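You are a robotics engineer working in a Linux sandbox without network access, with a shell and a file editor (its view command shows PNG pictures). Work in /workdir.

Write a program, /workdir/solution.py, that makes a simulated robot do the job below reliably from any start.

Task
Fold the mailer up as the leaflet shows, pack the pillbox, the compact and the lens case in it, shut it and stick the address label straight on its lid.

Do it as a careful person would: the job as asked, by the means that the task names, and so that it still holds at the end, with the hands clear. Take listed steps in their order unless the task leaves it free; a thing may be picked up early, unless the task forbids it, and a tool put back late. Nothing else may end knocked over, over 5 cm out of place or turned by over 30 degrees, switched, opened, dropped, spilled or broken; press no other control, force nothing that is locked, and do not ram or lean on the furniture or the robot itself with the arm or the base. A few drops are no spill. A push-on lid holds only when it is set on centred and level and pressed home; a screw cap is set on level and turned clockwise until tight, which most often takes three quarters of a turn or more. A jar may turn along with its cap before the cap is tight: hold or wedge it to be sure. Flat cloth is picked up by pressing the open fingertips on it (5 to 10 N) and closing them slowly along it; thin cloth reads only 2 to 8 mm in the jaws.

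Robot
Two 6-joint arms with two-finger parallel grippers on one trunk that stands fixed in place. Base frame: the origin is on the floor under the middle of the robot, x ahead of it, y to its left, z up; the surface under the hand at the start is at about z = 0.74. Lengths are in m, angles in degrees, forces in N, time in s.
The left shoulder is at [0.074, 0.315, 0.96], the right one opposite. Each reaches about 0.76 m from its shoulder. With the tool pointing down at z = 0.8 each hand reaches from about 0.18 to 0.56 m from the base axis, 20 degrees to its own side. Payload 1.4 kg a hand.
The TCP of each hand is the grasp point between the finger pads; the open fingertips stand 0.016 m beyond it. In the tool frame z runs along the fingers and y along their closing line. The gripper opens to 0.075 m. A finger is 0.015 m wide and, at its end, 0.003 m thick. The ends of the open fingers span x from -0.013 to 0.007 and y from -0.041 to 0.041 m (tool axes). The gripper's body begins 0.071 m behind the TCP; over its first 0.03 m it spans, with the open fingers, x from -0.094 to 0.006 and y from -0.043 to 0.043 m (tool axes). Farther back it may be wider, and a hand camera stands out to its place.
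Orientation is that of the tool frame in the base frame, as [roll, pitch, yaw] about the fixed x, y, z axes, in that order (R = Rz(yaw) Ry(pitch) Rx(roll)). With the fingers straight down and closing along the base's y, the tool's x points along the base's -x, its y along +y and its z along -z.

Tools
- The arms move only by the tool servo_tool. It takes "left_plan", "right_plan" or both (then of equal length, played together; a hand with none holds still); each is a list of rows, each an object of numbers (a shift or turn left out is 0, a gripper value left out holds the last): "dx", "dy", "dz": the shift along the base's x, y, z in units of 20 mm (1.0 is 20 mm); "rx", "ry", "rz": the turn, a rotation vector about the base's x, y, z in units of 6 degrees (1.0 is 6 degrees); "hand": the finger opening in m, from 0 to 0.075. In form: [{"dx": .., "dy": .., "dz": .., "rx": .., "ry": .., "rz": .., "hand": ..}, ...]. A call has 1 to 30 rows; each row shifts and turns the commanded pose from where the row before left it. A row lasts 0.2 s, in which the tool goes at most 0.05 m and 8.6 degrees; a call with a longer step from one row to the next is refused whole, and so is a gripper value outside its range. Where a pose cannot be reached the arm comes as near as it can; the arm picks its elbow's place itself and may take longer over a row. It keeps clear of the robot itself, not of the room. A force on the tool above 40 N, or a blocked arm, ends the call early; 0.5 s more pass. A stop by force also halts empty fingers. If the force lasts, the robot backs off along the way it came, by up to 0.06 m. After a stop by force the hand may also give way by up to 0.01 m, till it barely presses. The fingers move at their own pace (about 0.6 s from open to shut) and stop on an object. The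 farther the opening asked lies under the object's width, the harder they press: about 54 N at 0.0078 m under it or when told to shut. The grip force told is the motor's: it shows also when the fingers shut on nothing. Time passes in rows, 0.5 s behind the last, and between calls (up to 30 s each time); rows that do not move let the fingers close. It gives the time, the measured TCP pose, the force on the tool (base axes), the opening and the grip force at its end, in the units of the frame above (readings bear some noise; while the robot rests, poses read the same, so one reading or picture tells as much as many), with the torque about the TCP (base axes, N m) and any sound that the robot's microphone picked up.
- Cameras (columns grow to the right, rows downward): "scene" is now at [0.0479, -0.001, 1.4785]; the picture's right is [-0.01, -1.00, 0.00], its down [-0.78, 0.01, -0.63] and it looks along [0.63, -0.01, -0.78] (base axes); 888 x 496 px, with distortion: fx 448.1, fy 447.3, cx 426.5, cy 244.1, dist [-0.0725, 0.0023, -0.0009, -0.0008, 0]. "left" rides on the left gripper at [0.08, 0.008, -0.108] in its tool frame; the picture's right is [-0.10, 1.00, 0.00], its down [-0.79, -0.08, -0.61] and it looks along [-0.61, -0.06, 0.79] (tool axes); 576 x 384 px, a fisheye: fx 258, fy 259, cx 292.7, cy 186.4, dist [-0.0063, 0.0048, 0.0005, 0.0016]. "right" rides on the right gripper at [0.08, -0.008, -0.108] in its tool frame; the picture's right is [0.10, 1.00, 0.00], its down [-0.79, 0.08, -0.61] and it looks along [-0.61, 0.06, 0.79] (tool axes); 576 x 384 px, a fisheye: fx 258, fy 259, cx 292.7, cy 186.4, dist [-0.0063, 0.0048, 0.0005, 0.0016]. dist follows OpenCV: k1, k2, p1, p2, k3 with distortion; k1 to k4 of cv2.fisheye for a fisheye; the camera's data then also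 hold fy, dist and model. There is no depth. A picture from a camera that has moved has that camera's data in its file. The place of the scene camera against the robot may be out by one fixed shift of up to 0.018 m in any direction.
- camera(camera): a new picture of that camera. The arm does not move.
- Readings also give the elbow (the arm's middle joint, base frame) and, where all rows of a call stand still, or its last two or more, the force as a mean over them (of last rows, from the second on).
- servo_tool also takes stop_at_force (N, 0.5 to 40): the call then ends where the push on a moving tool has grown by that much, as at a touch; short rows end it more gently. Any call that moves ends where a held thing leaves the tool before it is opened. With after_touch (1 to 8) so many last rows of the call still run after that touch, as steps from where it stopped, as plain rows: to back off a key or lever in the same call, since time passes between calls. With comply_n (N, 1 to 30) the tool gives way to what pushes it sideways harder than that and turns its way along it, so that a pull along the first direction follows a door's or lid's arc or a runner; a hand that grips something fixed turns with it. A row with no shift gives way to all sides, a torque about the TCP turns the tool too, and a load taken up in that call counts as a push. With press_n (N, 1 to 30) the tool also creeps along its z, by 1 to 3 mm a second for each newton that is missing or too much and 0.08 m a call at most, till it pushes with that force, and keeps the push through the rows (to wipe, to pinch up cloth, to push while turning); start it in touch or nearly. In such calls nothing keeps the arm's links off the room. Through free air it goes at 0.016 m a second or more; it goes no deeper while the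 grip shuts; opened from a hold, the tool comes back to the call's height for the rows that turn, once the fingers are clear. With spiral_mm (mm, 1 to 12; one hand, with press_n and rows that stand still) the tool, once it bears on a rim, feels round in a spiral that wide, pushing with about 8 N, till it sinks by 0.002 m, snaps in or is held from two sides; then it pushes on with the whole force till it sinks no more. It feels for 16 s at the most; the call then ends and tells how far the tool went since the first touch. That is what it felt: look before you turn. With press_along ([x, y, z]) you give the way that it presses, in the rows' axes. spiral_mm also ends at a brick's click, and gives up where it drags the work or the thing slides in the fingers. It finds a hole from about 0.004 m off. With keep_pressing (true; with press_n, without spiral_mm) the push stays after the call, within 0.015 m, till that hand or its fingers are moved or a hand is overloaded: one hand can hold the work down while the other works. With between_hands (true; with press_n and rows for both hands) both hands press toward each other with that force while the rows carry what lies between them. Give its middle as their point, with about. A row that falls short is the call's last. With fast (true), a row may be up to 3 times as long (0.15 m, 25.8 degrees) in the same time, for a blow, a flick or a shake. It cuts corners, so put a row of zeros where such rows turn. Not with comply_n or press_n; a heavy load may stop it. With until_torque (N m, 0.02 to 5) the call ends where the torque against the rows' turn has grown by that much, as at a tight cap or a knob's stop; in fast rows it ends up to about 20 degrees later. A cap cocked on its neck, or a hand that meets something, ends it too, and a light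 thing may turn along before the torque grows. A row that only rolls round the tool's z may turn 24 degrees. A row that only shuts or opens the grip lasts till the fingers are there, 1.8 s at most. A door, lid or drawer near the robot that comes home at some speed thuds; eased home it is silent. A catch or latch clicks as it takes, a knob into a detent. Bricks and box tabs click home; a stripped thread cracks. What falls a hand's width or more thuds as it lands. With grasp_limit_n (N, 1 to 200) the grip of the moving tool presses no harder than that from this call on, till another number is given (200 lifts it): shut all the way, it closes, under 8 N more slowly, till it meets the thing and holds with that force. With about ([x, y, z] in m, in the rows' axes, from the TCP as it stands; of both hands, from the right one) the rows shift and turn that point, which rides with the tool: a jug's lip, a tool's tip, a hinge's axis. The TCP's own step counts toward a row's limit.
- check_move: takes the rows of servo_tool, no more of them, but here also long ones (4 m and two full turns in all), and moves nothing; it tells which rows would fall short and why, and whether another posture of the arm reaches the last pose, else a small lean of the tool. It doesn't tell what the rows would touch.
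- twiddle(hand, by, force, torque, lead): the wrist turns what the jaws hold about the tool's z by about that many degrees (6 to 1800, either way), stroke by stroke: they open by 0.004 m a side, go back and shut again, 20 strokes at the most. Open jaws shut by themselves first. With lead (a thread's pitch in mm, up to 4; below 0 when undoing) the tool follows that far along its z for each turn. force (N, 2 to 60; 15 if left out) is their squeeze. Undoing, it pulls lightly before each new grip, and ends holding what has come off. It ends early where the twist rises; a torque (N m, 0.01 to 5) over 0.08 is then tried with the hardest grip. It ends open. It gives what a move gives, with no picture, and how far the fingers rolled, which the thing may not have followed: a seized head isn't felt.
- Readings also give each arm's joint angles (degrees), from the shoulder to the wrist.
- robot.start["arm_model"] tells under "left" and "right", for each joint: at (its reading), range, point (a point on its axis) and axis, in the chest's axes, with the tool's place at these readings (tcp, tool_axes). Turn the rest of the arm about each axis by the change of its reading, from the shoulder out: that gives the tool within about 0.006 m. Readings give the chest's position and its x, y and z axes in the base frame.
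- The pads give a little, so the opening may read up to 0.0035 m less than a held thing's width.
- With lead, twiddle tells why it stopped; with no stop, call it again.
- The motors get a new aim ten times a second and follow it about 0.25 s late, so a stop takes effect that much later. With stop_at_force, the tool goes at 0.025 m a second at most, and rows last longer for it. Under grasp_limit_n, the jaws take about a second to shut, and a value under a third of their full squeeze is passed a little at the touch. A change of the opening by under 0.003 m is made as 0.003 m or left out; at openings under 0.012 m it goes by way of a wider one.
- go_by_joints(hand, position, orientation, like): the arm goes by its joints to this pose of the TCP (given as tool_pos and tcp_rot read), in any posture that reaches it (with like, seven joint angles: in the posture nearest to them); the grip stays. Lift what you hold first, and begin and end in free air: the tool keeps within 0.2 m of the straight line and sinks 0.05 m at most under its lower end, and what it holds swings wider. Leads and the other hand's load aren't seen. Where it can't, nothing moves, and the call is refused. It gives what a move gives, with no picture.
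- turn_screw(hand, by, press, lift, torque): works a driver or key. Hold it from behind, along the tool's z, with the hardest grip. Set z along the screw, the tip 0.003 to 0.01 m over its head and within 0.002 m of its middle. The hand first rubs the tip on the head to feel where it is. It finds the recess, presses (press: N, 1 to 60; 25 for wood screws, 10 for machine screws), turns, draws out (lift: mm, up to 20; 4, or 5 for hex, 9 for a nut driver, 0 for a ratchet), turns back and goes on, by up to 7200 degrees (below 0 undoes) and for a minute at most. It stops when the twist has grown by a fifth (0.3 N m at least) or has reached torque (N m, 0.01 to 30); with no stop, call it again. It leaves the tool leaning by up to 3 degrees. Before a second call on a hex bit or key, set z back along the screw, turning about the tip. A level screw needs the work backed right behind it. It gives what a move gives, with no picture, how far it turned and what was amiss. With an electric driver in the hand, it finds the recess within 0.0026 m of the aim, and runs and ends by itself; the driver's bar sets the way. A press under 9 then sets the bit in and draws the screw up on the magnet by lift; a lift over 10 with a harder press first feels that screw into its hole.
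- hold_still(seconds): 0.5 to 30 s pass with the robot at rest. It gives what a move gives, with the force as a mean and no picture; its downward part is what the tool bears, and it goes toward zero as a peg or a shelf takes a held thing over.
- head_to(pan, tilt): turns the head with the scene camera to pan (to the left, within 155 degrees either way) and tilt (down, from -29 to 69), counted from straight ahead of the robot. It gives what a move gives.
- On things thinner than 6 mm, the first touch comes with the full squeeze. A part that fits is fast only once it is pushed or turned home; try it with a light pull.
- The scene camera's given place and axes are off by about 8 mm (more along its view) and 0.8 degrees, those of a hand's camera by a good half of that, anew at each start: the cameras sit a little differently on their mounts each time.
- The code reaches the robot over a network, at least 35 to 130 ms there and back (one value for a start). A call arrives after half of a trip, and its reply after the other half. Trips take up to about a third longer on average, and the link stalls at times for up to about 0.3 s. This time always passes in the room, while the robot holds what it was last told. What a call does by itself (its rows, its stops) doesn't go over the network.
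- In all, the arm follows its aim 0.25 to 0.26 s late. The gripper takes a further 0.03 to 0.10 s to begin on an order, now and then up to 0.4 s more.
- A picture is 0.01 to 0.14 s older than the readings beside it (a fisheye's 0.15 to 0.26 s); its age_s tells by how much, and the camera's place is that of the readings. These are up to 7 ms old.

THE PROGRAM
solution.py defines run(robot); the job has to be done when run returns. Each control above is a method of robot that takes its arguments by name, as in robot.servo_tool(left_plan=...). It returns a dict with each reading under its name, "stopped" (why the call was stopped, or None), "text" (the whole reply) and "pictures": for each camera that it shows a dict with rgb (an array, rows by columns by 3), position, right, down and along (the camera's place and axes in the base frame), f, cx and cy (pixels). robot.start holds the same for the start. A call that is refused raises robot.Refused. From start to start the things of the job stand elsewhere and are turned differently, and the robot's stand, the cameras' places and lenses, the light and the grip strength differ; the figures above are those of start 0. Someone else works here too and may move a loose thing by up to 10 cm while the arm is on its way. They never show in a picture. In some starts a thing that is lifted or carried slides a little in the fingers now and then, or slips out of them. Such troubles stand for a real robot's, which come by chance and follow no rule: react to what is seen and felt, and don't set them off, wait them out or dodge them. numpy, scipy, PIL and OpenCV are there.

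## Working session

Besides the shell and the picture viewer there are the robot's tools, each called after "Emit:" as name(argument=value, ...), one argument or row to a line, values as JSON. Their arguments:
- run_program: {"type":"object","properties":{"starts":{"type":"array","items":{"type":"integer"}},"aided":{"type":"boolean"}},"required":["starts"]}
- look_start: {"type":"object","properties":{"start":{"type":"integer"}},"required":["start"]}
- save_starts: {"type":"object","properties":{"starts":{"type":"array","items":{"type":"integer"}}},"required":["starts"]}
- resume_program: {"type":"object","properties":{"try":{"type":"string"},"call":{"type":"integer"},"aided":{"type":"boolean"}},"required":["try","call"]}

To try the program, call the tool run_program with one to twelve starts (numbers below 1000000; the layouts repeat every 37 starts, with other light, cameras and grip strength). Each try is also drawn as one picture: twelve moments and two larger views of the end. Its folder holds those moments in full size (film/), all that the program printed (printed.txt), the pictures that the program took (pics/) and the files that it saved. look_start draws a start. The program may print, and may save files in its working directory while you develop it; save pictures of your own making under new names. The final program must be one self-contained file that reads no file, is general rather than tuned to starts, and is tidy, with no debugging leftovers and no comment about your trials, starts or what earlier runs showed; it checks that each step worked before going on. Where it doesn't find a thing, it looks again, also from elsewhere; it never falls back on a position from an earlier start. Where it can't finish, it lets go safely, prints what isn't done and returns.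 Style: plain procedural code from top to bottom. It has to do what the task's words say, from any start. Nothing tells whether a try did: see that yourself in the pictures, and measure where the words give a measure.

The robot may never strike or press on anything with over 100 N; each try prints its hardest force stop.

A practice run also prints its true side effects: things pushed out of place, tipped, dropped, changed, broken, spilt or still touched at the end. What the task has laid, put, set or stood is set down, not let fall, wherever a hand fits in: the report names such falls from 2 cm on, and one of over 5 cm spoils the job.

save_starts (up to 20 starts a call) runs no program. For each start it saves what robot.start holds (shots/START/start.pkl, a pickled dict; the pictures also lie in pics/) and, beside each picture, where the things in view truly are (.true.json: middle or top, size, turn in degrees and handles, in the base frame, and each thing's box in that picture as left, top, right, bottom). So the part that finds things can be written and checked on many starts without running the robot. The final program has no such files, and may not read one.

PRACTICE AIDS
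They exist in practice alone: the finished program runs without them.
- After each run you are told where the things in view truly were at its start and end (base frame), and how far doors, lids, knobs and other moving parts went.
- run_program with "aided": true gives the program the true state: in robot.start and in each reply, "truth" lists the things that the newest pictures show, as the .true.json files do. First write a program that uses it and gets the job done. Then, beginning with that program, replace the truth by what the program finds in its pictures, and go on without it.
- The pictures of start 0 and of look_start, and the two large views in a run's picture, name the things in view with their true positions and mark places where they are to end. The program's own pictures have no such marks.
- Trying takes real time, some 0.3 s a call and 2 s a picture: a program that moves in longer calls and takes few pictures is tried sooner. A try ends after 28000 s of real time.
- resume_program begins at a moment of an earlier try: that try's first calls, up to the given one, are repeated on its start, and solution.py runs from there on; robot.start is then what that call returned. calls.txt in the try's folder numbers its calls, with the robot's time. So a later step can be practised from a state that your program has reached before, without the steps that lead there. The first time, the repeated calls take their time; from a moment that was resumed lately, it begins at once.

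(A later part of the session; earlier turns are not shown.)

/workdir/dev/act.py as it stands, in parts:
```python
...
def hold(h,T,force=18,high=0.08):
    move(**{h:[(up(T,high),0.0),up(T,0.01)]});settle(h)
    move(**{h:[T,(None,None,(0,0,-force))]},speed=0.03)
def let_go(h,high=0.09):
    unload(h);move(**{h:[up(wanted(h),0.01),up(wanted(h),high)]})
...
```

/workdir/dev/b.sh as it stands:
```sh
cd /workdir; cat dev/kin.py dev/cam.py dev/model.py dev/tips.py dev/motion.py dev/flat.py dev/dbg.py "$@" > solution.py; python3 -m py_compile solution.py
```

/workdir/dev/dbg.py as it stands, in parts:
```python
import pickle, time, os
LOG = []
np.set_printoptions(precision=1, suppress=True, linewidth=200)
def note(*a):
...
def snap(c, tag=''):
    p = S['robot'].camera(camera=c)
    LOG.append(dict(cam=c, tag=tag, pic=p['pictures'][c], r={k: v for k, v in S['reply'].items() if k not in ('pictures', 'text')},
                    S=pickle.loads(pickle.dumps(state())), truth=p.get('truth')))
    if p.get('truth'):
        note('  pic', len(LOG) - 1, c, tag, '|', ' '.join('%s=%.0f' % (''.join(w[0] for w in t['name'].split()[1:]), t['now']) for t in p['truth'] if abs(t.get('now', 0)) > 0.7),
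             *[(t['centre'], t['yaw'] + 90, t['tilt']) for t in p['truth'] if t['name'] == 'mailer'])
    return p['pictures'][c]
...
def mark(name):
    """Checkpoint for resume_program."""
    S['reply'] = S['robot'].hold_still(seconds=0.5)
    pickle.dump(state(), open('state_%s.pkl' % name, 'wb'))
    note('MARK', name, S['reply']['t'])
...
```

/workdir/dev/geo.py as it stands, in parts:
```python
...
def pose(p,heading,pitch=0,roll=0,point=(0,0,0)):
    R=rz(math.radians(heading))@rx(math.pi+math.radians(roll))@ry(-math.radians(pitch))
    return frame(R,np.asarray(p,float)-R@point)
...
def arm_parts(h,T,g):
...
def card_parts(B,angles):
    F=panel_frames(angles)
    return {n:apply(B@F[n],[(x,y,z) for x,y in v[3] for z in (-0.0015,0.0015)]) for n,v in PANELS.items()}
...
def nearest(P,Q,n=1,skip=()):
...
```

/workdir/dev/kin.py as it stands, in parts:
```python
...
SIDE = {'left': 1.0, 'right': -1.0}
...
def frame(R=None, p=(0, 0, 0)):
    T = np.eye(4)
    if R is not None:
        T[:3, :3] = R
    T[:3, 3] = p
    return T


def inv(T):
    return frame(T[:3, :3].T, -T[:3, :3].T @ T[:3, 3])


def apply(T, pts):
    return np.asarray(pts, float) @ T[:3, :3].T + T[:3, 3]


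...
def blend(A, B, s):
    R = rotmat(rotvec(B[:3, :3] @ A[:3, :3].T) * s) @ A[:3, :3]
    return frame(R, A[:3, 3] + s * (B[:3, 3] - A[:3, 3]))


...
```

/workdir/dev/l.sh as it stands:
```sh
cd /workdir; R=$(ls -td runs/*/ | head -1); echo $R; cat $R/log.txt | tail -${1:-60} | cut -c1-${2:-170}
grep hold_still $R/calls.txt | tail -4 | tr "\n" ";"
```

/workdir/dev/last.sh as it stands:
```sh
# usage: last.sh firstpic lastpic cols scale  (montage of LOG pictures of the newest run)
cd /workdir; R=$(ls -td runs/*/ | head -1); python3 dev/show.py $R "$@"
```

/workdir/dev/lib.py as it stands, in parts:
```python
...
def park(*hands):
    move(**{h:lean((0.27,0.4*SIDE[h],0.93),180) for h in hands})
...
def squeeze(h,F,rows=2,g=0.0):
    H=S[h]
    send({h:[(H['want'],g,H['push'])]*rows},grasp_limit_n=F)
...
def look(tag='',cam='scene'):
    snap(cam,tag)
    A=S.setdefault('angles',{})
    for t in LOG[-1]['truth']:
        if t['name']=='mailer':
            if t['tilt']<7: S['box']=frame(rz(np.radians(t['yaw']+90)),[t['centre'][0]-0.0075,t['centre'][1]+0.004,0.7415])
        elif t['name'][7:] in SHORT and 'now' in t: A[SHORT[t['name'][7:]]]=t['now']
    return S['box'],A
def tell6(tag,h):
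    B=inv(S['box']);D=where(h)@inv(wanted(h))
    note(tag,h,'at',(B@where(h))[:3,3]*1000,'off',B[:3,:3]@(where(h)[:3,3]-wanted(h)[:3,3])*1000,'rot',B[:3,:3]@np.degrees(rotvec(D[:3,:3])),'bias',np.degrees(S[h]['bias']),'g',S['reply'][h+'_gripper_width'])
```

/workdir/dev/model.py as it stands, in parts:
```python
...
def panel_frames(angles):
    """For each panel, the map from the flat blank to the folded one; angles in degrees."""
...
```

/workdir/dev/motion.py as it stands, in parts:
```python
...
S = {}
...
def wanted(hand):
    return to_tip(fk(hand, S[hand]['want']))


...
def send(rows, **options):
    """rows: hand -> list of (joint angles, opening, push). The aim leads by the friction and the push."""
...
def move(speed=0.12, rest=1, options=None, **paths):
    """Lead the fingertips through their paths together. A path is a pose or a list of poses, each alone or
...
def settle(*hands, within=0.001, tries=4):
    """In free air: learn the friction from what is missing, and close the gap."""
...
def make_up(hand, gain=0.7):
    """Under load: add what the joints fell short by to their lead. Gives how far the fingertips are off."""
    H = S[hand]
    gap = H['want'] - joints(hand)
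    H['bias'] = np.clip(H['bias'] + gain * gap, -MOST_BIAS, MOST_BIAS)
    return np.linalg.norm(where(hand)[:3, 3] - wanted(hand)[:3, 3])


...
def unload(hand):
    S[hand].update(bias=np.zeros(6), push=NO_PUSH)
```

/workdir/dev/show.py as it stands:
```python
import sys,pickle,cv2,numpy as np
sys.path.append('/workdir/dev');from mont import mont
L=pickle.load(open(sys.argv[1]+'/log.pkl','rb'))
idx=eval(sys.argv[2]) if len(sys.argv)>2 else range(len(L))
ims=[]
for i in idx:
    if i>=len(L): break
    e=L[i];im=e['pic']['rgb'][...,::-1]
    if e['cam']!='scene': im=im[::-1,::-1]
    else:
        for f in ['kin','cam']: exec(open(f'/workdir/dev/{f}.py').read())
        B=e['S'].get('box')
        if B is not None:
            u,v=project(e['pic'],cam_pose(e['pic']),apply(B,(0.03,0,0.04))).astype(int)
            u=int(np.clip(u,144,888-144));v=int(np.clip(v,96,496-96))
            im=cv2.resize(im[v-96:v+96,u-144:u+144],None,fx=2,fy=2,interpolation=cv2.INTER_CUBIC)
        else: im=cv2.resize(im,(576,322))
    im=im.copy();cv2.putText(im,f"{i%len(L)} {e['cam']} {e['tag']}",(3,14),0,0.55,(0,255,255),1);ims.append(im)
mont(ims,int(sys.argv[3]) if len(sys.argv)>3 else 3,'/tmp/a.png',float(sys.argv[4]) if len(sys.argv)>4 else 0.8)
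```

```bash
cd /workdir && cat > dev/t18.py <<'EOF'
exec(open('/workdir/dev/geo.py').read())
B=frame(None,(0.42,0,0.7415));s=-1;h='right'
base={'front':81,'back':68,'left inner':43,'right inner':43}
def ear_pose(which,al,e,r,u,pitch,roll):
    n='right %s ear'%which;F=panel_frames({which:al,n:e})[n]
    p=apply(F,((0.0565+u)*(1 if which=='back' else -1),s*(0.085+r),-0.006))
    return B@pose(p,180,pitch,s*roll,(0.002,0,0))
Ph,_,mh=arm_parts('left',B@pose((0.01,0.04,0.002),180,20,20),0);print('holder',np.degrees(mh),nearest(Ph,{k:v for k,v in card_parts(B,{**base,'left front ear':70,'left back ear':70}).items() if k!='floor'},2))
for which,keys in (('front',((-25,.042,.02,30,15),(0,.042,.018,30,15),(45,.042,.018,25,20),(90,.042,.018,15,20),(120,.042,.018,8,20),(140,.042,.018,5,20),(150,.042,.018,5,20))),
                   ('back',((-15,.07,.02,0,45),(-15,.04,.016,0,45),(0,.04,.016,0,45),(25,.04,.014,5,40),(50,.04,.012,15,30),(90,.04,.012,30,20),(120,.04,.012,38,20),(140,.04,.012,40,20),(150,.04,.012,40,20)))):
  for al in ((81,) if which=='front' else (68,80)):
    n='right %s ear'%which
    for e,r,u,pitch,roll in keys:
        T=ear_pose(which,al,e,r,u,pitch,roll);P,q,m=arm_parts(h,T,0)
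        A={**base,which:al,'right front ear':75}
        for ee in range(175,-30,-2):
            A[n]=ee;C=card_parts(B,A)
            if nearest(P,{n:C[n]})[0][0]<0.6: break
        print(which,al,e,'-> ear',ee,'tip',(inv(B)@T)[:3,3]*1000,'m%.0f'%np.degrees(m),nearest(P,C,2,skip=(n,'floor','right outer')),nearest(P,Ph)[0][0],'Ymax %.3f'%max(-v[v[:,2]<0.82][:,1].min() for v in P.values() if (v[:,2]<0.82).any()))
EOF
python3 dev/t18.py
```

```text
holder 65.77158179774958 [(6.2, 'rail', 'left front ear'), (7.6, 'f+3', 'left back ear')]
front 81 -25 -> ear -11 tip [ -80.8 -120.8   17.1] m28 [(34.1, 'f+1', 'front'), (34.2, 'f+2', 'front')] 137.2 Ymax 0.186
front 81 0 -> ear 11 tip [ -63.5 -127.3   17.8] m31 [(27.7, 'f-0', 'right top'), (30.4, 'f+0', 'right top')] 138.8 Ymax 0.192
front 81 45 -> ear 51 tip [ -32.4 -119.2   22.6] m41 [(31.6, 'f+2', 'front'), (32.4, 'f+1', 'front')] 131.5 Ymax 0.190
front 81 90 -> ear 87 tip [-15.9 -91.2  24.8] m59 [(31.7, 'f+2', 'front'), (32.4, 'f+1', 'front')] 101.4 Ymax 0.129
front 81 120 -> ear 121 tip [-18.4 -69.3  24.2] m67 [(32.2, 'f-3', 'right wing'), (32.3, 'f-4', 'right wing')] 81.0 Ymax 0.110
front 81 140 -> ear 141 tip [-26.1 -56.7  22.9] m63 [(25.2, 'f-0', 'front'), (25.4, 'f+0', 'front')] 69.2 Ymax 0.097
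front 81 150 -> ear 151 tip [-31.4 -51.7  22. ] m64 [(19.9, 'f-0', 'front'), (20.1, 'f+0', 'front')] 64.3 Ymax 0.092
back 68 -15 -> ear -29 tip [  88.2 -151.1    9.6] m38 [(27.7, 'f-0', 'right top'), (27.8, 'f-0', 'right inner')] 198.6 Ymax 0.267
back 68 -15 -> ear 3 tip [  79.5 -122.1    8.8] m43 [(16.9, 'rail', 'right wing'), (20.7, 'f-4', 'right inner')] 168.4 Ymax 0.238
back 68 0 -> ear 13 tip [  70.1 -125.    12.6] m43 [(12.5, 'f-3', 'right inner'), (12.5, 'f-4', 'right inner')] 168.2 Ymax 0.241
back 68 25 -> ear 33 tip [  53.1 -123.9   17.4] m49 [(13.3, 'rail', 'right wing'), (14.5, 'rail', 'right inner')] 162.6 Ymax 0.235
back 68 50 -> ear 57 tip [  38.1 -115.6   21.6] m64 [(3.5, 'rail', 'right wing'), (6.0, 'f+3', 'right wing')] 141.7 Ymax 0.198
back 68 90 -> ear 89 tip [ 25.6 -91.3  27.1] m53 [(10.7, 'f+2', 'right front ear'), (10.9, 'f-2', 'right front ear')] 94.9 Ymax 0.138
back 68 120 -> ear 117 tip [ 27.7 -70.6  26.4] m48 [(1.4, 'f-2', 'right front ear'), (2.9, 'f-3', 'right front ear')] 70.8 Ymax 0.138
back 68 140 -> ear 137 tip [ 34.4 -58.7  23.7] m50 [(2.9, 'f-3', 'right front ear'), (7.4, 'f-2', 'right front ear')] 57.5 Ymax 0.125
back 68 150 -> ear 147 tip [ 39.2 -53.8  21.8] m51 [(5.3, 'f-3', 'right front ear'), (6.9, 'f-4', 'right front ear')] 52.6 Ymax 0.120
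back 80 -15 -> ear -29 tip [  85.5 -151.1   15.5] m39 [(25.8, 'f-1', 'right inner'), (25.9, 'f-2', 'right inner')] 197.8 Ymax 0.267
back 80 -15 -> ear -5 tip [  77.2 -122.1   13. ] m43 [(17.1, 'rail', 'right wing'), (19.8, 'f-3', 'right inner')] 167.7 Ymax 0.238
back 80 0 -> ear 5 tip [  67.2 -125.    14.7] m43 [(11.0, 'f-3', 'right inner'), (11.0, 'f-4', 'right inner')] 167.5 Ymax 0.241
back 80 25 -> ear 27 tip [  49.6 -123.9   15.9] m49 [(11.9, 'rail', 'right wing'), (13.4, 'rail', 'right inner')] 161.9 Ymax 0.235
back 80 50 -> ear 53 tip [  34.1 -115.6   16.9] m64 [(0.0, 'rail', 'right wing'), (6.1, 'f+4', 'right wing')] 140.8 Ymax 0.198
back 80 90 -> ear 89 tip [ 20.9 -91.3  19.7] m52 [(3.1, 'f+2', 'right front ear'), (4.6, 'f-2', 'right front ear')] 93.8 Ymax 0.161
back 80 120 -> ear 117 tip [ 23.1 -70.6  19.5] m47 [(0.0, 'f-2', 'right front ear'), (0.0, 'f-3', 'right front ear')] 70.6 Ymax 0.138
back 80 140 -> ear 139 tip [ 30.3 -58.7  18.3] m49 [(0.0, 'f-3', 'right front ear'), (3.0, 'f-4', 'right front ear')] 57.4 Ymax 0.125
back 80 150 -> ear 149 tip [ 35.3 -53.8  17.4] m51 [(0.7, 'f-3', 'right front ear'), (1.8, 'f-4', 'right front ear')] 52.3 Ymax 0.120
```

```bash
cd /workdir && cat > dev/paths.py <<'EOF'
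def ear_keys(B,h,which,al):
    s=SIDE[h];n='%s %s ear'%(h,which);x=1 if which=='back' else -1
    def at(e,u,pitch,roll,f=0):
        F=B@panel_frames({which:al,n:e})[n]
        return (pose(apply(F,(x*(0.0565+u),s*0.126,-0.006)),180,pitch,s*roll,(0.002,0,0))@np.eye(4) if 0 else
                frame(B[:3,:3]@pose((0,0,0),180,pitch,s*roll)[:3,:3],apply(F,(x*(0.0565+u),s*0.126,-0.006)))@frame(None,(-0.002,0,0)),0.0,F[:3,2]*f)
    if which=='front':
        start=at(-28,0.02,30,15)
        return [up(start[0],0.09),start],[at(0,.018,30,15,0.5),at(45,.018,25,20,1),at(90,.018,15,20,1.3),at(120,.018,8,20,1.5),at(143,.018,5,20,1.7)],[at(110,.018,8,20),at(65,.03,15,20)]
    P=lambda p:B@pose((p[0],s*p[1],p[2]),180,0,s*45)
    return [P((0.11,0.185,0.13)),P((0.11,0.145,0.06)),P((0.09,0.128,0.012))],[at(0,.016,0,45,0.5),at(25,.014,5,42,1),at(55,.012,18,35,1.1),at(90,.012,30,22,1.3),at(120,.012,38,20,1.5),at(146,.012,40,20,1.7)],[at(115,.012,38,20),at(75,.025,32,24)]
def side_keys(B,h):
    s=SIDE[h]
    def at(outer,top,inner,roll,g,f,r=0.043,gap=0.002,drop=0):
        n=h+' inner';F=B@panel_frames({h+' outer':outer,h+' top':top,n:inner})[n]
        p=apply(F,(-0.005,s*(0.158+r),-gap))-(0,0,drop)
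        T=frame(B[:3,:3]@pose((0,0,0),180,15,s*roll)[:3,:3],p)@frame(None,(-0.005,s*g/2,0))
        return (T,g,F[:3,2]*f)
    first=at(0,0,43,25,0,0,0.0635,0.002,0.02)
    out=frame(None,B[:3,1]*s*0.014)@first[0]
    return [up(out,0.09),out],[at(8,3,50,25,0,1.5,0.0635,0.003,0.02),at(25,5,54,25,0,1.5,0.0635,0.003,0.02),at(45,7,56,25,0,1.7,0.043,0.004),at(68,9,58,25,0,2,0.043,0.004),at(90,10,60,20,0,2.3,0.043,0.003)],\
        [at(90,15,62,8,0.06,2.5),at(90,35,70,0,0.056,2.7),at(90,55,78,0,0.047,3),at(90,72,83,0,0.033,3),at(90,83,87,0,0.02,2),at(90,90,90,0,0.010,0)]
EOF
cat > dev/t19.py <<'EOF'
exec(open('/workdir/dev/geo.py').read())
def up(T,z): return frame(None,(0,0,z))@T
exec(open('/workdir/dev/paths.py').read())
B=frame(None,(0.42,0,0.7415));h='right'
A={'front':81,'back':68,'left inner':43,'right inner':43,'left front ear':75,'left back ear':75}
Ph,_,mh=arm_parts('left',B@pose((0.005,0.04,0.002),180,15,15),0);print('holder',nearest(Ph,{k:v for k,v in card_parts(B,A).items() if k!='floor'},2))
def check(keys,A,skip):
    keys=[k if isinstance(k,tuple) else (k,0.0) for k in keys]
    for a,b in zip(keys,keys[1:]):
        o=[]
        for t in (0.33,0.66,1):
            T=blend(a[0],b[0],t);P,q,m=arm_parts(h,T,a[1]+t*(b[1]-a[1]))
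            o.append((nearest(P,card_parts(B,A),1,skip=skip)[0],np.degrees(m),nearest(P,Ph)[0][0],max([-v[v[:,2]<0.82][:,1].min() for v in P.values() if (v[:,2]<0.82).any()]+[0])))
        print('  ',(inv(B)@T)[:3,3]*1000,min(x[0] for x in o),'m%.0f other %.0f Ymax %.3f'%(min(x[1] for x in o),min(x[2] for x in o),max(x[3] for x in o)))
for which in ('back','front'):
    a,b,c=ear_keys(B,h,which,A[which]);print(which);check(a,A,('floor',));check(a[-1:]+b+c+[up(c[-1][0],0.1)],A,('floor','right outer','right top','right %s ear'%which));A['right %s ear'%which]=75
a,b,c=side_keys(B,h);print('side');check(a,A,());check(a[-1:]+b+c,A,('right inner','right outer','right top','right front ear','right back ear'))
EOF
python3 dev/t19.py
```

```text
holder [(10.4, 'f+3', 'left back ear'), (11.5, 'f+4', 'left front ear')]
back
   [ 110. -145.   60.] (28.8, 'f+1', 'right wing') m15 other 177 Ymax 0.181
   [  90. -128.   12.] (7.5, 'f+1', 'right back ear') m29 other 176 Ymax 0.250
   [  70.1 -126.    12.6] (12.2, 'f-3', 'right inner') m41 other 168 Ymax 0.243
   [  52.7 -124.8   17.6] (8.5, 'f-3', 'right inner') m45 other 162 Ymax 0.243
   [  34.9 -113.8   22.9] (10.4, 'rail', 'right wing') m51 other 138 Ymax 0.231
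   [ 24.7 -91.4  27.4] (18.8, 'f+4', 'right wing') m52 other 91 Ymax 0.188
   [ 26.9 -70.1  26.7] (27.4, 'cam', 'right front ear') m48 other 64 Ymax 0.155
   [ 36.7 -54.8  22.8] (18.2, 'cam', 'front') m49 other 46 Ymax 0.132
   [ 25.8 -73.5  27.2] (21.3, 'cam', 'front') m48 other 53 Ymax 0.141
   [  32.3 -101.8   38.4] (28.3, 'cam', 'right front ear') m48 other 79 Ymax 0.152
   [  32.3 -101.8  138.4] (47.6, 'f+0', 'right wing') m52 other 114 Ymax 0.113
front
   [ -82.1 -118.6   16.9] (8.4, 'f+1', 'right front ear') m28 other 128 Ymax 0.184
   [ -63.5 -126.3   17.8] (33.2, 'f-0', 'right inner') m29 other 129 Ymax 0.191
   [ -33.1 -118.5   22.4] (30.8, 'f+2', 'front') m34 other 124 Ymax 0.191
   [-16.9 -91.2  24.7] (20.3, 'f+2', 'right back ear') m47 other 95 Ymax 0.158
   [-19.3 -69.8  24.1] (10.3, 'f-2', 'right back ear') m62 other 74 Ymax 0.122
   [-28.2 -55.9  22.6] (9.8, 'f-2', 'right back ear') m64 other 61 Ymax 0.106
   [-17.3 -76.7  24.4] (9.7, 'f-2', 'right back ear') m65 other 67 Ymax 0.118
   [ -25.1 -107.9   35.5] (19.2, 'f+2', 'right back ear') m56 other 92 Ymax 0.145
   [ -25.1 -107.9  135.5] (38.7, 'f+0', 'front') m55 other 116 Ymax 0.111
side
   [  -0.2 -220.4   23. ] (13.9, 'f+0', 'right inner') m57 other 228 Ymax 0.299
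   [  -0.2 -191.2   45.3] (78.3, 'rail', 'right wing') m57 other 203 Ymax 0.252
   [  -0.2 -161.3   74.1] (71.6, 'f+3', 'right wing') m58 other 175 Ymax 0.197
   [  -0.2 -127.9   93.3] (68.4, 'f+3', 'right wing') m61 other 140 Ymax 0.152
   [ -0.2 -86.2  99.6] (60.5, 'f-3', 'right wing') m64 other 99 Ymax 0.000
   [ -0.2 -47.9  88.6] (52.7, 'f-3', 'right wing') m62 other 55 Ymax 0.000
   [ -0.2 -74.7  78.5] (51.9, 'f-3', 'right wing') m54 other 46 Ymax 0.107
   [ -0.2 -70.1  60.9] (47.6, 'f-4', 'right wing') m50 other 17 Ymax 0.106
   [ -0.2 -73.2  40.6] (37.4, 'f+0', 'floor') m51 other 16 Ymax 0.111
   [ -0.2 -78.1  28.5] (25.3, 'f+0', 'floor') m55 other 17 Ymax 0.111
   [ -0.2 -81.9  23.4] (20.3, 'f+0', 'floor') m57 other 20 Ymax 0.114
   [ -0.2 -84.3  21.6] (18.2, 'f-0', 'floor') m58 other 23 Ymax 0.112
```

```bash
cd /workdir && cat > dev/exp19.py <<'EOF'
FROM='032_start0/state_pried'
def work():
    B,A=look()
    for h,o in (('right','left'),('left','right')):
        hold(o,B@pose((0.005,0.035*SIDE[o],0.002),180,15,15*SIDE[o]),15,0.11);B,A=look('holder')
        for which in ('back','front'):
            a,b,c=ear_keys(B,h,which,A[which])
            move(**{h:[(k if isinstance(k,tuple) else (k,0.0)) for k in a]});settle(h);look('at '+which,h)
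            move(**{h:b},speed=0.06,rest=3);tell6('ear',h);make_up(h);send({h:[(S[h]['want'],0.0,S[h]['push'])]*10});look('ear',h)
            unload(h);move(**{h:c+[up(c[-1][0],0.1)]});look('ear free',h)
        let_go(o,0.11);move(**{o:B@pose((-0.05,0.2*SIDE[o],0.15),180,15,0),h:B@pose((-0.05,0.2*SIDE[h],0.15),180,15,0)});B,A=look('side done')
    mark('ears')
    h,o='right','left'
    hold(o,B@pose((0.005,0.04*SIDE[o],0.002),180,15,15*SIDE[o]),15,0.11);B,A=look('holder')
    a,b,c=side_keys(B,h)
    move(**{h:[(k,0.0) for k in a]});settle(h)
    for k in b+c:
        move(**{h:k},speed=0.06,rest=2);tell6('side',h);look('side',h)
    squeeze(h,200,3);tell6('pinched',h);look('pinched',h);look('pinched',o)
    mark('pinched')
    unload(h);move(**{h:[(None,0.04)]},rest=3);look('open',h);move(**{h:up(wanted(h),0.1)});let_go(o,0.11);park('left','right');look('end')
EOF
sh dev/b.sh dev/lib.py dev/act.py dev/paths.py dev/exp19.py
```

```text
(no output)
```

Emit:
resume_program(
  try="032_start0",
  call=222,
  aided=true,
)

```text
start 0: the program ran to its end; ended at 512 s after 109 calls; force stops 0; side effects: none; picture: runs/033_start0/film.png
truly, at the start (base frame, m): mailer middle [0.463, 0.016, 0.741], turned -89.0 degrees; pillbox middle [0.403, 0.433, 0.759], turned 62.0 degrees; mailer inside top [0.467, 0.016, 0.743], turned -89.0 degrees; compact middle [0.474, 0.395, 0.758], turned 62.0 degrees; lens case middle [0.544, 0.357, 0.758], turned 62.0 degrees; address label middle [0.436, -0.342, 0.815], turned -82.0 degrees; label feeder middle [0.474, -0.336, 0.777], turned -82.0 degrees; mailer right inner wall middle [0.466, -0.173, 0.741], turned to 0.0 degrees (shut 90.0, open 0.0); mailer right wall top middle [0.465, -0.139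, 0.741], turned to 0.0 degrees (shut 90.0, open 0.0); mailer right front ear middle [0.378, -0.095, 0.741], turned to -0.0 degrees (shut 90.0, open 0.0); lost property board middle [0.478, 0.392, 0.745], turned 62.0 degrees; mailer right outer wall middle [0.465, -0.104, 0.741], turned to -0.0 degrees (shut 90.0, open 0.0)
truly, at the end (base frame, m): mailer middle [0.456, -0.01, 0.741], turned -87.0 degrees; pillbox middle [0.403, 0.433, 0.759], turned 62.0 degrees; mailer inside top [0.46, -0.01, 0.743], turned -87.0 degrees; compact middle [0.474, 0.395, 0.758], turned 62.0 degrees; lens case middle [0.544, 0.357, 0.758], turned 62.0 degrees; address label middle [0.436, -0.342, 0.815], turned -82.0 degrees; label feeder middle [0.474, -0.336, 0.777], turned -82.0 degrees; lost property board middle [0.478, 0.392, 0.745], turned 62.0 degrees; mailer left inner wall middle [0.447, 0.17, 0.763], turned to 43.2 degrees (shut 90.0, open 0.0); mailer right inner wall middle [0.465, -0.191, 0.763], turned to 42.2 degrees (shut 90.0, open 0.0); mailer right front ear middle [0.403, -0.123, 0.772], turned to 9.9 degrees (shut 90.0, open 0.0); mailer left front ear middle [0.389, 0.096, 0.771], turned to 3.5 degrees (shut 90.0, open 0.0); mailer left wall top middle [0.448, 0.144, 0.742], turned to 1.2 degrees (shut 90.0, open 0.0); mailer right wall top middle [0.464, -0.165, 0.742], turned to 0.3 degrees (shut 90.0, open 0.0); mailer right outer wall middle [0.462, -0.13, 0.742], turned to 0.0 degrees (shut 90.0, open 0.0); mailer left outer wall middle [0.45, 0.11, 0.742], turned to 0.0 degrees (shut 90.0, open 0.0)
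truly, parts that move: mailer right inner wall turns from 90 (shut) to 0 (open) degrees: 0 at the start, -0.2 to 84.3 on the way, 42.2 at the end; mailer right wall top turns from 90 (shut) to 0 (open) degrees: 0 at the start, 0 to 8.9 on the way, 0.3 at the end; mailer right front ear turns from 90 (shut) to 0 (open) degrees: -0 at the start, -9.2 to 26.4 on the way, 9.9 at the end; mailer right outer wall turns from 90 (shut) to 0 (open) degrees: -0 at the start, -2.9 to 2.3 on the way, 0 at the end; mailer front wall turns from 90 (shut) to 0 (open) degrees: 65.7 at the start, -40 to 139.4 on the way, 77.7 at the end; mailer left front ear turns from 90 (shut) to 0 (open) degrees: 0 at the start, -9.2 to 15.7 on the way, 3.5 at the end; mailer back wall turns from 90 (shut) to 0 (open) degrees: 1.4 at the start, 1.4 to 137 on the way, 66.1 at the end; mailer right back ear turns from 90 (shut) to 0 (open) degrees: 0.1 at the start, -0.1 to 159.7 on the way, 91 at the end
```

```bash
cd /workdir && sh dev/l.sh 62 170; sh dev/last.sh "range(16,34)" 6 0.4
```

```text
runs/033_start0/
361   pic 0 scene  | riw=42 liw=44 rwt=1 lwt=1 ([0.424, -0.004, 0.741], -1.0, 0)
372   pic 1 scene holder | fw=81 bw=68 lwt=1 liw=44 llw=1 ([0.424, -0.004, 0.741], -1.0, 0)
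381   pic 2 right at back | fw=81 bw=68 rwt=1 riw=42 ([0.424, -0.004, 0.741], -1.0, 0)
386 ear right at [ 44.  -49.3  19.9] off [ 7.2  5.5 -3. ] rot [-0.4 -1.4  0.3] bias [0. 0. 0. 0. 0. 0.] g 0.0
389   pic 3 right ear | rbe=160 bw=67 fw=81 rwt=1 ([0.424, -0.004, 0.741], -1.0, 0)
392   pic 4 right ear free | fw=81 bw=67 lwt=1 rbe=91 liw=44 ([0.424, -0.004, 0.741], -1.0, 0)
398   pic 5 right at front | fw=81 bw=67 rwt=1 riw=42 lwt=1 ([0.424, -0.004, 0.741], -1.0, 0)
402 ear right at [ -20.2 -114.5   25.7] off [  7.8 -58.6   3.3] rot [-9.9  0.5 -4.5] bias [0. 0. 0. 0. 0. 0.] g 0.0
404   pic 6 right ear | rfe=26 fw=100 row=-3 rwt=2 bw=67 low=2 riw=42 rbe=91 ([0.439, 0.003, 0.743], 8.0, 1)
407   pic 7 right ear free | fw=82 bw=67 low=1 lwt=1 rfe=11 rbe=91 liw=43 ([0.439, 0.003, 0.741], 8.0, 0)
412   pic 8 scene side done | liw=43 rfe=11 lwt=1 riw=42 llw=1 low=1 rwt=1 ([0.439, 0.003, 0.741], 8.0, 0)
422   pic 9 scene holder | rbe=91 fw=82 bw=67 rfe=11 rwt=1 riw=42 liw=43 ([0.439, 0.003, 0.741], 8.0, 0)
430   pic 10 left at back | rbe=91 fw=82 bw=67 rfe=11 lwt=1 low=1 llw=1 liw=43 ([0.439, 0.003, 0.741], 8.0, 0)
435 ear left at [38.4 51.  25.9] off [ 1.4 -3.8  2.7] rot [-1.1 -0.4  0.1] bias [0. 0. 0. 0. 0. 0.] g 0.0
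438   pic 11 left ear | lbe=149 rbe=91 bw=67 fw=82 low=1 rfe=11 lwt=1 llw=1 ([0.439, 0.003, 0.741], 8.0, 0)
440   pic 12 left ear free | rbe=91 fw=82 bw=67 rfe=11 llw=1 rwt=1 lbe=84 riw=42 ([0.439, 0.003, 0.741], 8.0, 0)
448   pic 13 left at front | rbe=91 fw=82 bw=67 low=1 rfe=11 lwt=1 liw=43 rwt=1 ([0.439, 0.003, 0.741], 8.0, 0)
452 ear left at [-40.1 118.3  23.5] off [-12.2  62.3   1.4] rot [11.3  4.3  3.4] bias [0. 0. 0. 0. 0. 0.] g 0.0
454   pic 14 left ear | lfe=16 fw=101 rbe=91 low=-1 bw=67 lwt=1 liw=43 rfe=10 lbe=84 ([0.457, -0.012, 0.742], 3.0, 0)
457   pic 15 left ear free | rbe=91 fw=82 bw=67 rfe=10 rwt=1 lfe=4 lbe=84 riw=42 ([0.457, -0.012, 0.741], 3.0, 0)
462   pic 16 scene side done | riw=42 rfe=10 lfe=4 liw=43 rwt=1 rbe=91 lwt=1 ([0.456, -0.01, 0.741], 3.0, 0)
463 MARK ears 463.1
472   pic 17 scene holder | lbe=84 fw=82 bw=67 lfe=4 lwt=1 rbe=91 liw=43 llw=1 ([0.456, -0.01, 0.741], 3.0, 0)
481 side right at [   4.5 -187.8   49.2] off [4.7 3.4 3.8] rot [ 0.6 -1.  -0.2] bias [0. 0. 0. 0. 0. 0.] g 0.0
481   pic 18 right side | riw=59 lbe=84 rwt=4 fw=82 bw=67 lfe=4 row=1 rfe=10 lwt=1 ([0.456, -0.01, 0.741], 3.0, 0)
483 side right at [   4.4 -157.3   78.4] off [4.5 4.1 4.3] rot [ 0.8 -1.4  0.2] bias [0. 0. 0. 0. 0. 0.] g 0.0
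483   pic 19 right side | lbe=84 riw=42 fw=78 bw=67 lfe=4 rfe=10 rbe=91 ([0.456, -0.01, 0.741], 3.0, 0)
485 side right at [   0.7 -123.    95.4] off [0.9 4.9 2. ] rot [ 0.8 -1.   0.4] bias [0. 0. 0. 0. 0. 0.] g 0.0
485   pic 20 right side | lbe=84 fw=78 bw=67 lfe=4 rbe=91 rfe=10 riw=42 ([0.456, -0.01, 0.741], 3.0, 0)
487 side right at [  0.6 -82.5  98.1] off [ 0.8  3.7 -1.5] rot [ 0.2 -0.6  0.2] bias [0. 0. 0. 0. 0. 0.] g 0.0
487   pic 21 right side | lbe=84 fw=78 bw=67 rbe=91 lfe=4 rfe=10 lwt=1 ([0.456, -0.01, 0.741], 3.0, 0)
489 side right at [ -2.3 -49.5  83.2] off [-2.2 -1.6 -5.4] rot [-0.9  0.   0.1] bias [0. 0. 0. 0. 0. 0.] g 0.0
489   pic 22 right side | lbe=84 fw=78 bw=67 rbe=91 lfe=4 rfe=10 lwt=1 ([0.456, -0.01, 0.741], 3.0, 0)
491 side right at [ -2.3 -78.3  72.3] off [-2.2 -3.6 -6.2] rot [-0.9  0.4  1. ] bias [0. 0. 0. 0. 0. 0.] g 0.0605
491   pic 23 right side | lbe=84 rbe=91 fw=78 bw=67 rfe=10 lfe=4 lwt=1 ([0.456, -0.01, 0.741], 3.0, 0)
492 side right at [ -3.5 -79.1  53.4] off [-3.4 -9.  -7.5] rot [-2.   0.9  0.6] bias [0. 0. 0. 0. 0. 0.] g 0.0565
492   pic 24 right side | rbe=91 lbe=84 rfe=10 fw=78 bw=67 lfe=4 lwt=1 ([0.456, -0.01, 0.741], 3.0, 0)
494 side right at [ -7.3 -86.9  33.3] off [ -7.1 -13.7  -7.3] rot [-2.9  1.7  0.8] bias [0. 0. 0. 0. 0. 0.] g 0.0475
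494   pic 25 right side | rbe=91 rfe=10 lbe=84 fw=78 bw=67 lfe=4 riw=42 ([0.456, -0.01, 0.741], 3.0, 0)
496 side right at [ -5.4 -94.6  24.1] off [ -5.2 -16.5  -4.5] rot [-3.   1.5  0.5] bias [0. 0. 0. 0. 0. 0.] g 0.0335
496   pic 26 right side | rfe=10 rbe=91 lbe=84 fw=78 bw=67 riw=42 lfe=4 ([0.456, -0.01, 0.741], 3.0, 0)
497 side right at [ -2.7 -93.8  22. ] off [ -2.5 -11.9  -1.4] rot [-2.6  0.7  0.8] bias [0. 0. 0. 0. 0. 0.] g 0.0205
497   pic 27 right side | rbe=91 rfe=10 lbe=84 fw=78 bw=67 riw=42 lfe=4 ([0.456, -0.01, 0.741], 3.0, 0)
498 side right at [  1.7 -86.9  21.5] off [ 1.8 -2.6 -0.1] rot [-0.7 -0.2  1.2] bias [0. 0. 0. 0. 0. 0.] g 0.0105
498   pic 28 right side | rbe=91 rfe=10 lbe=84 fw=78 bw=67 lfe=4 riw=42 ([0.456, -0.01, 0.741], 3.0, 0)
500 pinched right at [  1.2 -86.6  20.3] off [ 1.3 -2.3 -1.3] rot [-0.5 -0.2  1.3] bias [0. 0. 0. 0. 0. 0.] g 0.0
500   pic 29 right pinched | rbe=91 rfe=10 lbe=84 fw=78 bw=66 lfe=4 riw=42 ([0.456, -0.01, 0.741], 3.0, 0)
500   pic 30 left pinched | rbe=91 rfe=10 lbe=84 fw=78 bw=66 lfe=4 riw=42 lwt=1 ([0.456, -0.01, 0.741], 3.0, 0)
501 MARK pinched 501.3
503   pic 31 right open | rbe=91 rfe=10 lbe=84 fw=78 bw=66 lfe=4 riw=42 lwt=1 ([0.456, -0.01, 0.741], 3.0, 0)
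512   pic 32 scene end | liw=43 riw=42 rfe=10 lfe=4 lwt=1 ([0.456, -0.01, 0.741], 3.0, 0)
171 268.6 s hold_still;222 360.8 s hold_still;287 463.1 s hold_still;325 501.3 s hold_still;
```

```bash
cd /workdir && python3 - <<'EOF'
s=open('dev/paths.py').read()
i=s.index('def side_keys')
s='''def ear_keys(B,h,which,al):
    s=SIDE[h];n='%s %s ear'%(h,which);x=1 if which=='back' else -1
    def at(e,u,heading,pitch,roll,f=0):
        F=panel_frames({which:al,n:e})[n]
        return (B@pose(apply(F,(x*(0.0565+u),s*0.126,-0.006)),-s*heading,pitch,s*roll,(0.002,0,0)),0.0,B[:3,:3]@F[:3,2]*f)
    if which=='front':
        start=at(-25,0.018,115,0,24)
        return [up(start[0],0.09),start],[at(0,.014,115,0,26,0.5),at(45,.013,140,0,25,1),at(90,.014,175,8,22,1.3),at(120,.016,185,6,20,1.4),at(138,.016,185,4,20,1.4)],[at(110,.018,180,8,20),at(62,.03,175,12,20)]
    P=lambda p:B@pose((p[0],s*p[1],p[2]),180,0,s*45)
    return [P((0.11,0.185,0.13)),P((0.11,0.145,0.06)),P((0.09,0.128,0.012))],[at(0,.016,180,0,45,0.5),at(25,.014,180,5,42,1),at(55,.012,180,18,35,1.1),at(90,.012,180,30,22,1.2),at(120,.012,180,38,20,1.3),at(136,.012,180,40,20,1.3)],[at(110,.012,180,38,20),at(66,.025,180,30,25)]
'''+s[i:]
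open('dev/paths.py','w').write(s)
EOF
python3 dev/t19.py | sed -n 14,24p
```

```text
front
   [ -81.  -121.4   14.2] (6.9, 'f+1', 'right front ear') m28 other 96 Ymax 0.240
   [ -63.8 -127.8   12.9] (26.4, 'f-3', 'right inner') m29 other 97 Ymax 0.247
   [ -32.6 -119.5   16.7] (16.5, 'f-3', 'right inner') m34 other 108 Ymax 0.248
   [-16.2 -91.3  20.5] (11.9, 'f+2', 'right back ear') m52 other 96 Ymax 0.175
   [-19.  -69.6  22. ] (3.7, 'f-2', 'right back ear') m62 other 72 Ymax 0.128
   [-25.5 -58.4  20.9] (3.3, 'f-2', 'right back ear') m59 other 59 Ymax 0.105
   [-17.3 -76.7  24.4] (5.3, 'f-2', 'right back ear') m62 other 69 Ymax 0.118
   [ -26.3 -109.9   35.2] (19.1, 'f+2', 'right back ear') m57 other 92 Ymax 0.146
   [ -26.3 -109.9  135.2] (38.5, 'f+0', 'front') m53 other 122 Ymax 0.113
side
```

```bash
cd /workdir && python3 - <<'EOF'
s=open('dev/dbg.py').read()
s=s.replace("""if abs(t.get('now', 0)) > 0.7),""","""if abs(t.get('now', 0)) > 2.5 and abs(t['now'] - SEEN.get(t['name'], 0)) > 1.5 and not SEEN.update({t['name']: t['now']})),""").replace("LOG = []","LOG = []\nSEEN = {}")
s=s.replace("*[(t['centre'], t['yaw'] + 90, t['tilt']) for t in p['truth'] if t['name'] == 'mailer'])","*[w for w in [(t['centre'], t['yaw'] + 90, t['tilt']) for t in p['truth'] if t['name'] == 'mailer'] if w != SEEN.get('box') and not SEEN.update(box=w)])")
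s=s.replace("if abs(t.get('now', 0)) > 2.5 and abs","if 'now' in t and abs")
open('dev/dbg.py','w').write(s)
EOF
sh dev/b.sh dev/lib.py dev/act.py dev/paths.py dev/exp19.py
```

```text
(no output)
```

Emit:
resume_program(
  try="032_start0",
  call=222,
  aided=true,
)

```text
start 0: the program ran to its end; ended at 516 s after 106 calls; force stops 0; side effects: none; picture: runs/034_start0/film.png
truly, at the start (base frame, m): mailer middle [0.463, 0.016, 0.741], turned -89.0 degrees; pillbox middle [0.403, 0.433, 0.759], turned 62.0 degrees; mailer inside top [0.467, 0.016, 0.743], turned -89.0 degrees; compact middle [0.474, 0.395, 0.758], turned 62.0 degrees; lens case middle [0.544, 0.357, 0.758], turned 62.0 degrees; address label middle [0.436, -0.342, 0.815], turned -82.0 degrees; label feeder middle [0.474, -0.336, 0.777], turned -82.0 degrees; mailer right inner wall middle [0.466, -0.173, 0.741], turned to 0.0 degrees (shut 90.0, open 0.0); mailer right wall top middle [0.465, -0.139, 0.741], turned to 0.0 degrees (shut 90.0, open 0.0); mailer right front ear middle [0.378, -0.095, 0.741], turned to -0.0 degrees (shut 90.0, open 0.0); lost property board middle [0.478, 0.392, 0.745], turned 62.0 degrees; mailer right outer wall middle [0.465, -0.104, 0.741], turned to -0.0 degrees (shut 90.0, open 0.0)
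truly, at the end (base frame, m): mailer middle [0.424, -0.004, 0.741], turned -91.0 degrees; pillbox middle [0.403, 0.433, 0.759], turned 62.0 degrees; mailer inside top [0.428, -0.004, 0.743], turned -91.0 degrees; compact middle [0.474, 0.395, 0.758], turned 62.0 degrees; lens case middle [0.544, 0.357, 0.758], turned 62.0 degrees; address label middle [0.436, -0.342, 0.815], turned -82.0 degrees; label feeder middle [0.474, -0.336, 0.777], turned -82.0 degrees; lost property board middle [0.478, 0.392, 0.745], turned 62.0 degrees; mailer right inner wall middle [0.419, -0.185, 0.762], turned to 42.2 degrees (shut 90.0, open 0.0); mailer left inner wall middle [0.428, 0.176, 0.765], turned to 43.4 degrees (shut 90.0, open 0.0); mailer right wall top middle [0.42, -0.159, 0.742], turned to -0.2 degrees (shut 90.0, open 0.0); mailer left wall top middle [0.428, 0.151, 0.742], turned to 1.3 degrees (shut 90.0, open 0.0); mailer right front ear middle [0.374, -0.106, 0.775], turned to 43.7 degrees (shut 90.0, open 0.0); mailer left front ear middle [0.386, 0.086, 0.777], turned to 80.0 degrees (shut 90.0, open 0.0); mailer right outer wall middle [0.421, -0.124, 0.742], turned to 0.1 degrees (shut 90.0, open 0.0); mailer left outer wall middle [0.427, 0.116, 0.742], turned to 0.7 degrees (shut 90.0, open 0.0)
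truly, parts that move: mailer right inner wall turns from 90 (shut) to 0 (open) degrees: 0 at the start, 0 to 58.8 on the way, 42.2 at the end; mailer right wall top turns from 90 (shut) to 0 (open) degrees: 0 at the start, -0.2 to 4.1 on the way, -0.2 at the end; mailer right front ear turns from 90 (shut) to 0 (open) degrees: -0 at the start, -0.6 to 57.6 on the way, 43.7 at the end; mailer right outer wall turns from 90 (shut) to 0 (open) degrees: -0 at the start, -0 to 2.4 on the way, 0.1 at the end; mailer left inner wall turns from 90 (shut) to 0 (open) degrees: 43.5 at the start, 43.4 to 43.5 on the way, 43.4 at the end; mailer left front ear turns from 90 (shut) to 0 (open) degrees: -0.6 at the start, -0.6 to 140.9 on the way, 80 at the end; mailer left wall top turns from 90 (shut) to 0 (open) degrees: 1.3 at the start, 1.3 to 1.3 on the way, 1.3 at the end; mailer left outer wall turns from 90 (shut) to 0 (open) degrees: 0.7 at the start, 0.7 to 0.7 on the way, 0.7 at the end
```

```bash
cd /workdir && sh dev/l.sh 62 170 | sed 's/bias.*g / g /'; sh dev/last.sh "range(16,33)" 6 0.4
```

```text
runs/034_start0/
361   pic 0 scene  | riw=42 liw=44 ([0.424, -0.004, 0.741], -1.0, 0)
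371   pic 1 scene holder | fw=81 bw=68
380   pic 2 right at back | 
386 ear right at [ 33.5 -55.3  21.2] off [ 1.2  4.8 -3.6] rot [-0.7 -0.4  0.3]  g 0.0
388   pic 3 right ear | rbe=145
391   pic 4 right ear free | rbe=81
399   pic 5 right at front | rfe=4
405 ear right at [-21.7 -50.2  30.4] off [3.7 8.2 9.7] rot [ 3.  -0.7  0.3]  g 0.0
408   pic 6 right ear | rfe=58 fw=76
411   pic 7 right ear free | rfe=44
416   pic 8 scene side done | 
423   pic 9 scene holder | 
432   pic 10 left at back | 
437 ear left at [31.8 56.8 22.6] off [-0.1 -3.3 -1.8] rot [-0.5  0.3  0.3]  g 0.0
439   pic 11 left ear | lbe=138 bw=70
442   pic 12 left ear free | lbe=78
450   pic 13 left at front | 
456 ear left at [-29.8  56.7  27. ] off [-2.2 -1.7  3.4] rot [-0.3  0.6 -0.1]  g 0.0
459   pic 14 left ear | lfe=141
462   pic 15 left ear free | lfe=80
467   pic 16 scene side done | 
468 MARK ears 468.1
476   pic 17 scene holder | 
485 side right at [   2.1 -185.2   48.2] off [2.3 6.  2.9] rot [ 0.9 -0.6  0.3]  g 0.0
485   pic 18 right side | riw=59 rwt=4 row=2
487 side right at [   1.8 -156.8   76.8] off [2.  4.6 2.7] rot [ 0.4 -0.9  0.1]  g 0.0
487   pic 19 right side | riw=42 rwt=-0 row=0
489 side right at [   0.5 -120.7   94.2] off [0.6 7.2 0.9] rot [ 0.8 -0.6  0.5]  g 0.0
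489   pic 20 right side | 
491 side right at [ -1.  -81.2  98.7] off [-0.8  5.  -0.9] rot [ 0.3 -0.4  0.6]  g 0.0
491   pic 21 right side | 
492 side right at [ -2.5 -48.5  84.7] off [-2.4 -0.6 -3.9] rot [-0.9 -0.1  0.3]  g 0.0
492   pic 22 right side | 
495 side right at [ -3.6 -75.3  76.7] off [-3.4 -0.6 -1.8] rot [-0.6  0.2  0.6]  g 0.0605
495   pic 23 right side | 
496 side right at [ -5.4 -77.7  57.2] off [-5.2 -7.6 -3.7] rot [-2.   0.6  0.7]  g 0.0565
496   pic 24 right side | 
498 side right at [ -5.4 -87.1  37.7] off [ -5.2 -13.9  -2.8] rot [-2.9  1.2  0.3]  g 0.0475
498   pic 25 right side | 
500 side right at [ -5.2 -94.8  26.5] off [ -5.  -16.7  -2. ] rot [-3.1  1.5  0. ]  g 0.0335
500   pic 26 right side | 
501 side right at [ -1.9 -93.   24.6] off [ -1.7 -11.1   1.2] rot [-2.5  0.6  0.2]  g 0.0205
501   pic 27 right side | 
502 side right at [ -0.1 -86.9  23. ] off [ 0.1 -2.6  1.4] rot [-0.7  0.2  0.5]  g 0.0105
502   pic 28 right side | 
504 pinched right at [ -0.4 -86.4  22.8] off [-0.2 -2.1  1.2] rot [-0.6  0.3  0.5]  g 0.0
504   pic 29 right pinched | rbe=84
504   pic 30 left pinched | 
505 MARK pinched 505.1
507   pic 31 right open | rbe=81
515   pic 32 scene end | 
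171 268.6 s hold_still;222 360.8 s hold_still;285 468.1 s hold_still;322 505.1 s hold_still;
```

```bash
cd /workdir && cat dev/show.py && sh dev/last.sh "[5,6,7,8,13,14,16,17,18,19,20,21]" 4 0.55
```

```text
import sys,pickle,cv2,numpy as np
sys.path.append('/workdir/dev');from mont import mont
L=pickle.load(open(sys.argv[1]+'/log.pkl','rb'))
idx=eval(sys.argv[2]) if len(sys.argv)>2 else range(len(L))
ims=[]
for i in idx:
    if i>=len(L): break
    e=L[i];im=e['pic']['rgb'][...,::-1]
    if e['cam']!='scene': im=im[::-1,::-1]
    else:
        for f in ['kin','cam']: exec(open(f'/workdir/dev/{f}.py').read())
        B=e['S'].get('box')
        if B is not None:
            u,v=project(e['pic'],cam_pose(e['pic']),apply(B,(0.03,0,0.04))).astype(int)
            u=int(np.clip(u,144,888-144));v=int(np.clip(v,96,496-96))
            im=cv2.resize(im[v-96:v+96,u-144:u+144],None,fx=2,fy=2,interpolation=cv2.INTER_CUBIC)
        else: im=cv2.resize(im,(576,322))
    im=im.copy();cv2.putText(im,f"{i%len(L)} {e['cam']} {e['tag']}",(3,14),0,0.55,(0,255,255),1);ims.append(im)
mont(ims,int(sys.argv[3]) if len(sys.argv)>3 else 3,'/tmp/a.png',float(sys.argv[4]) if len(sys.argv)>4 else 0.8)
```

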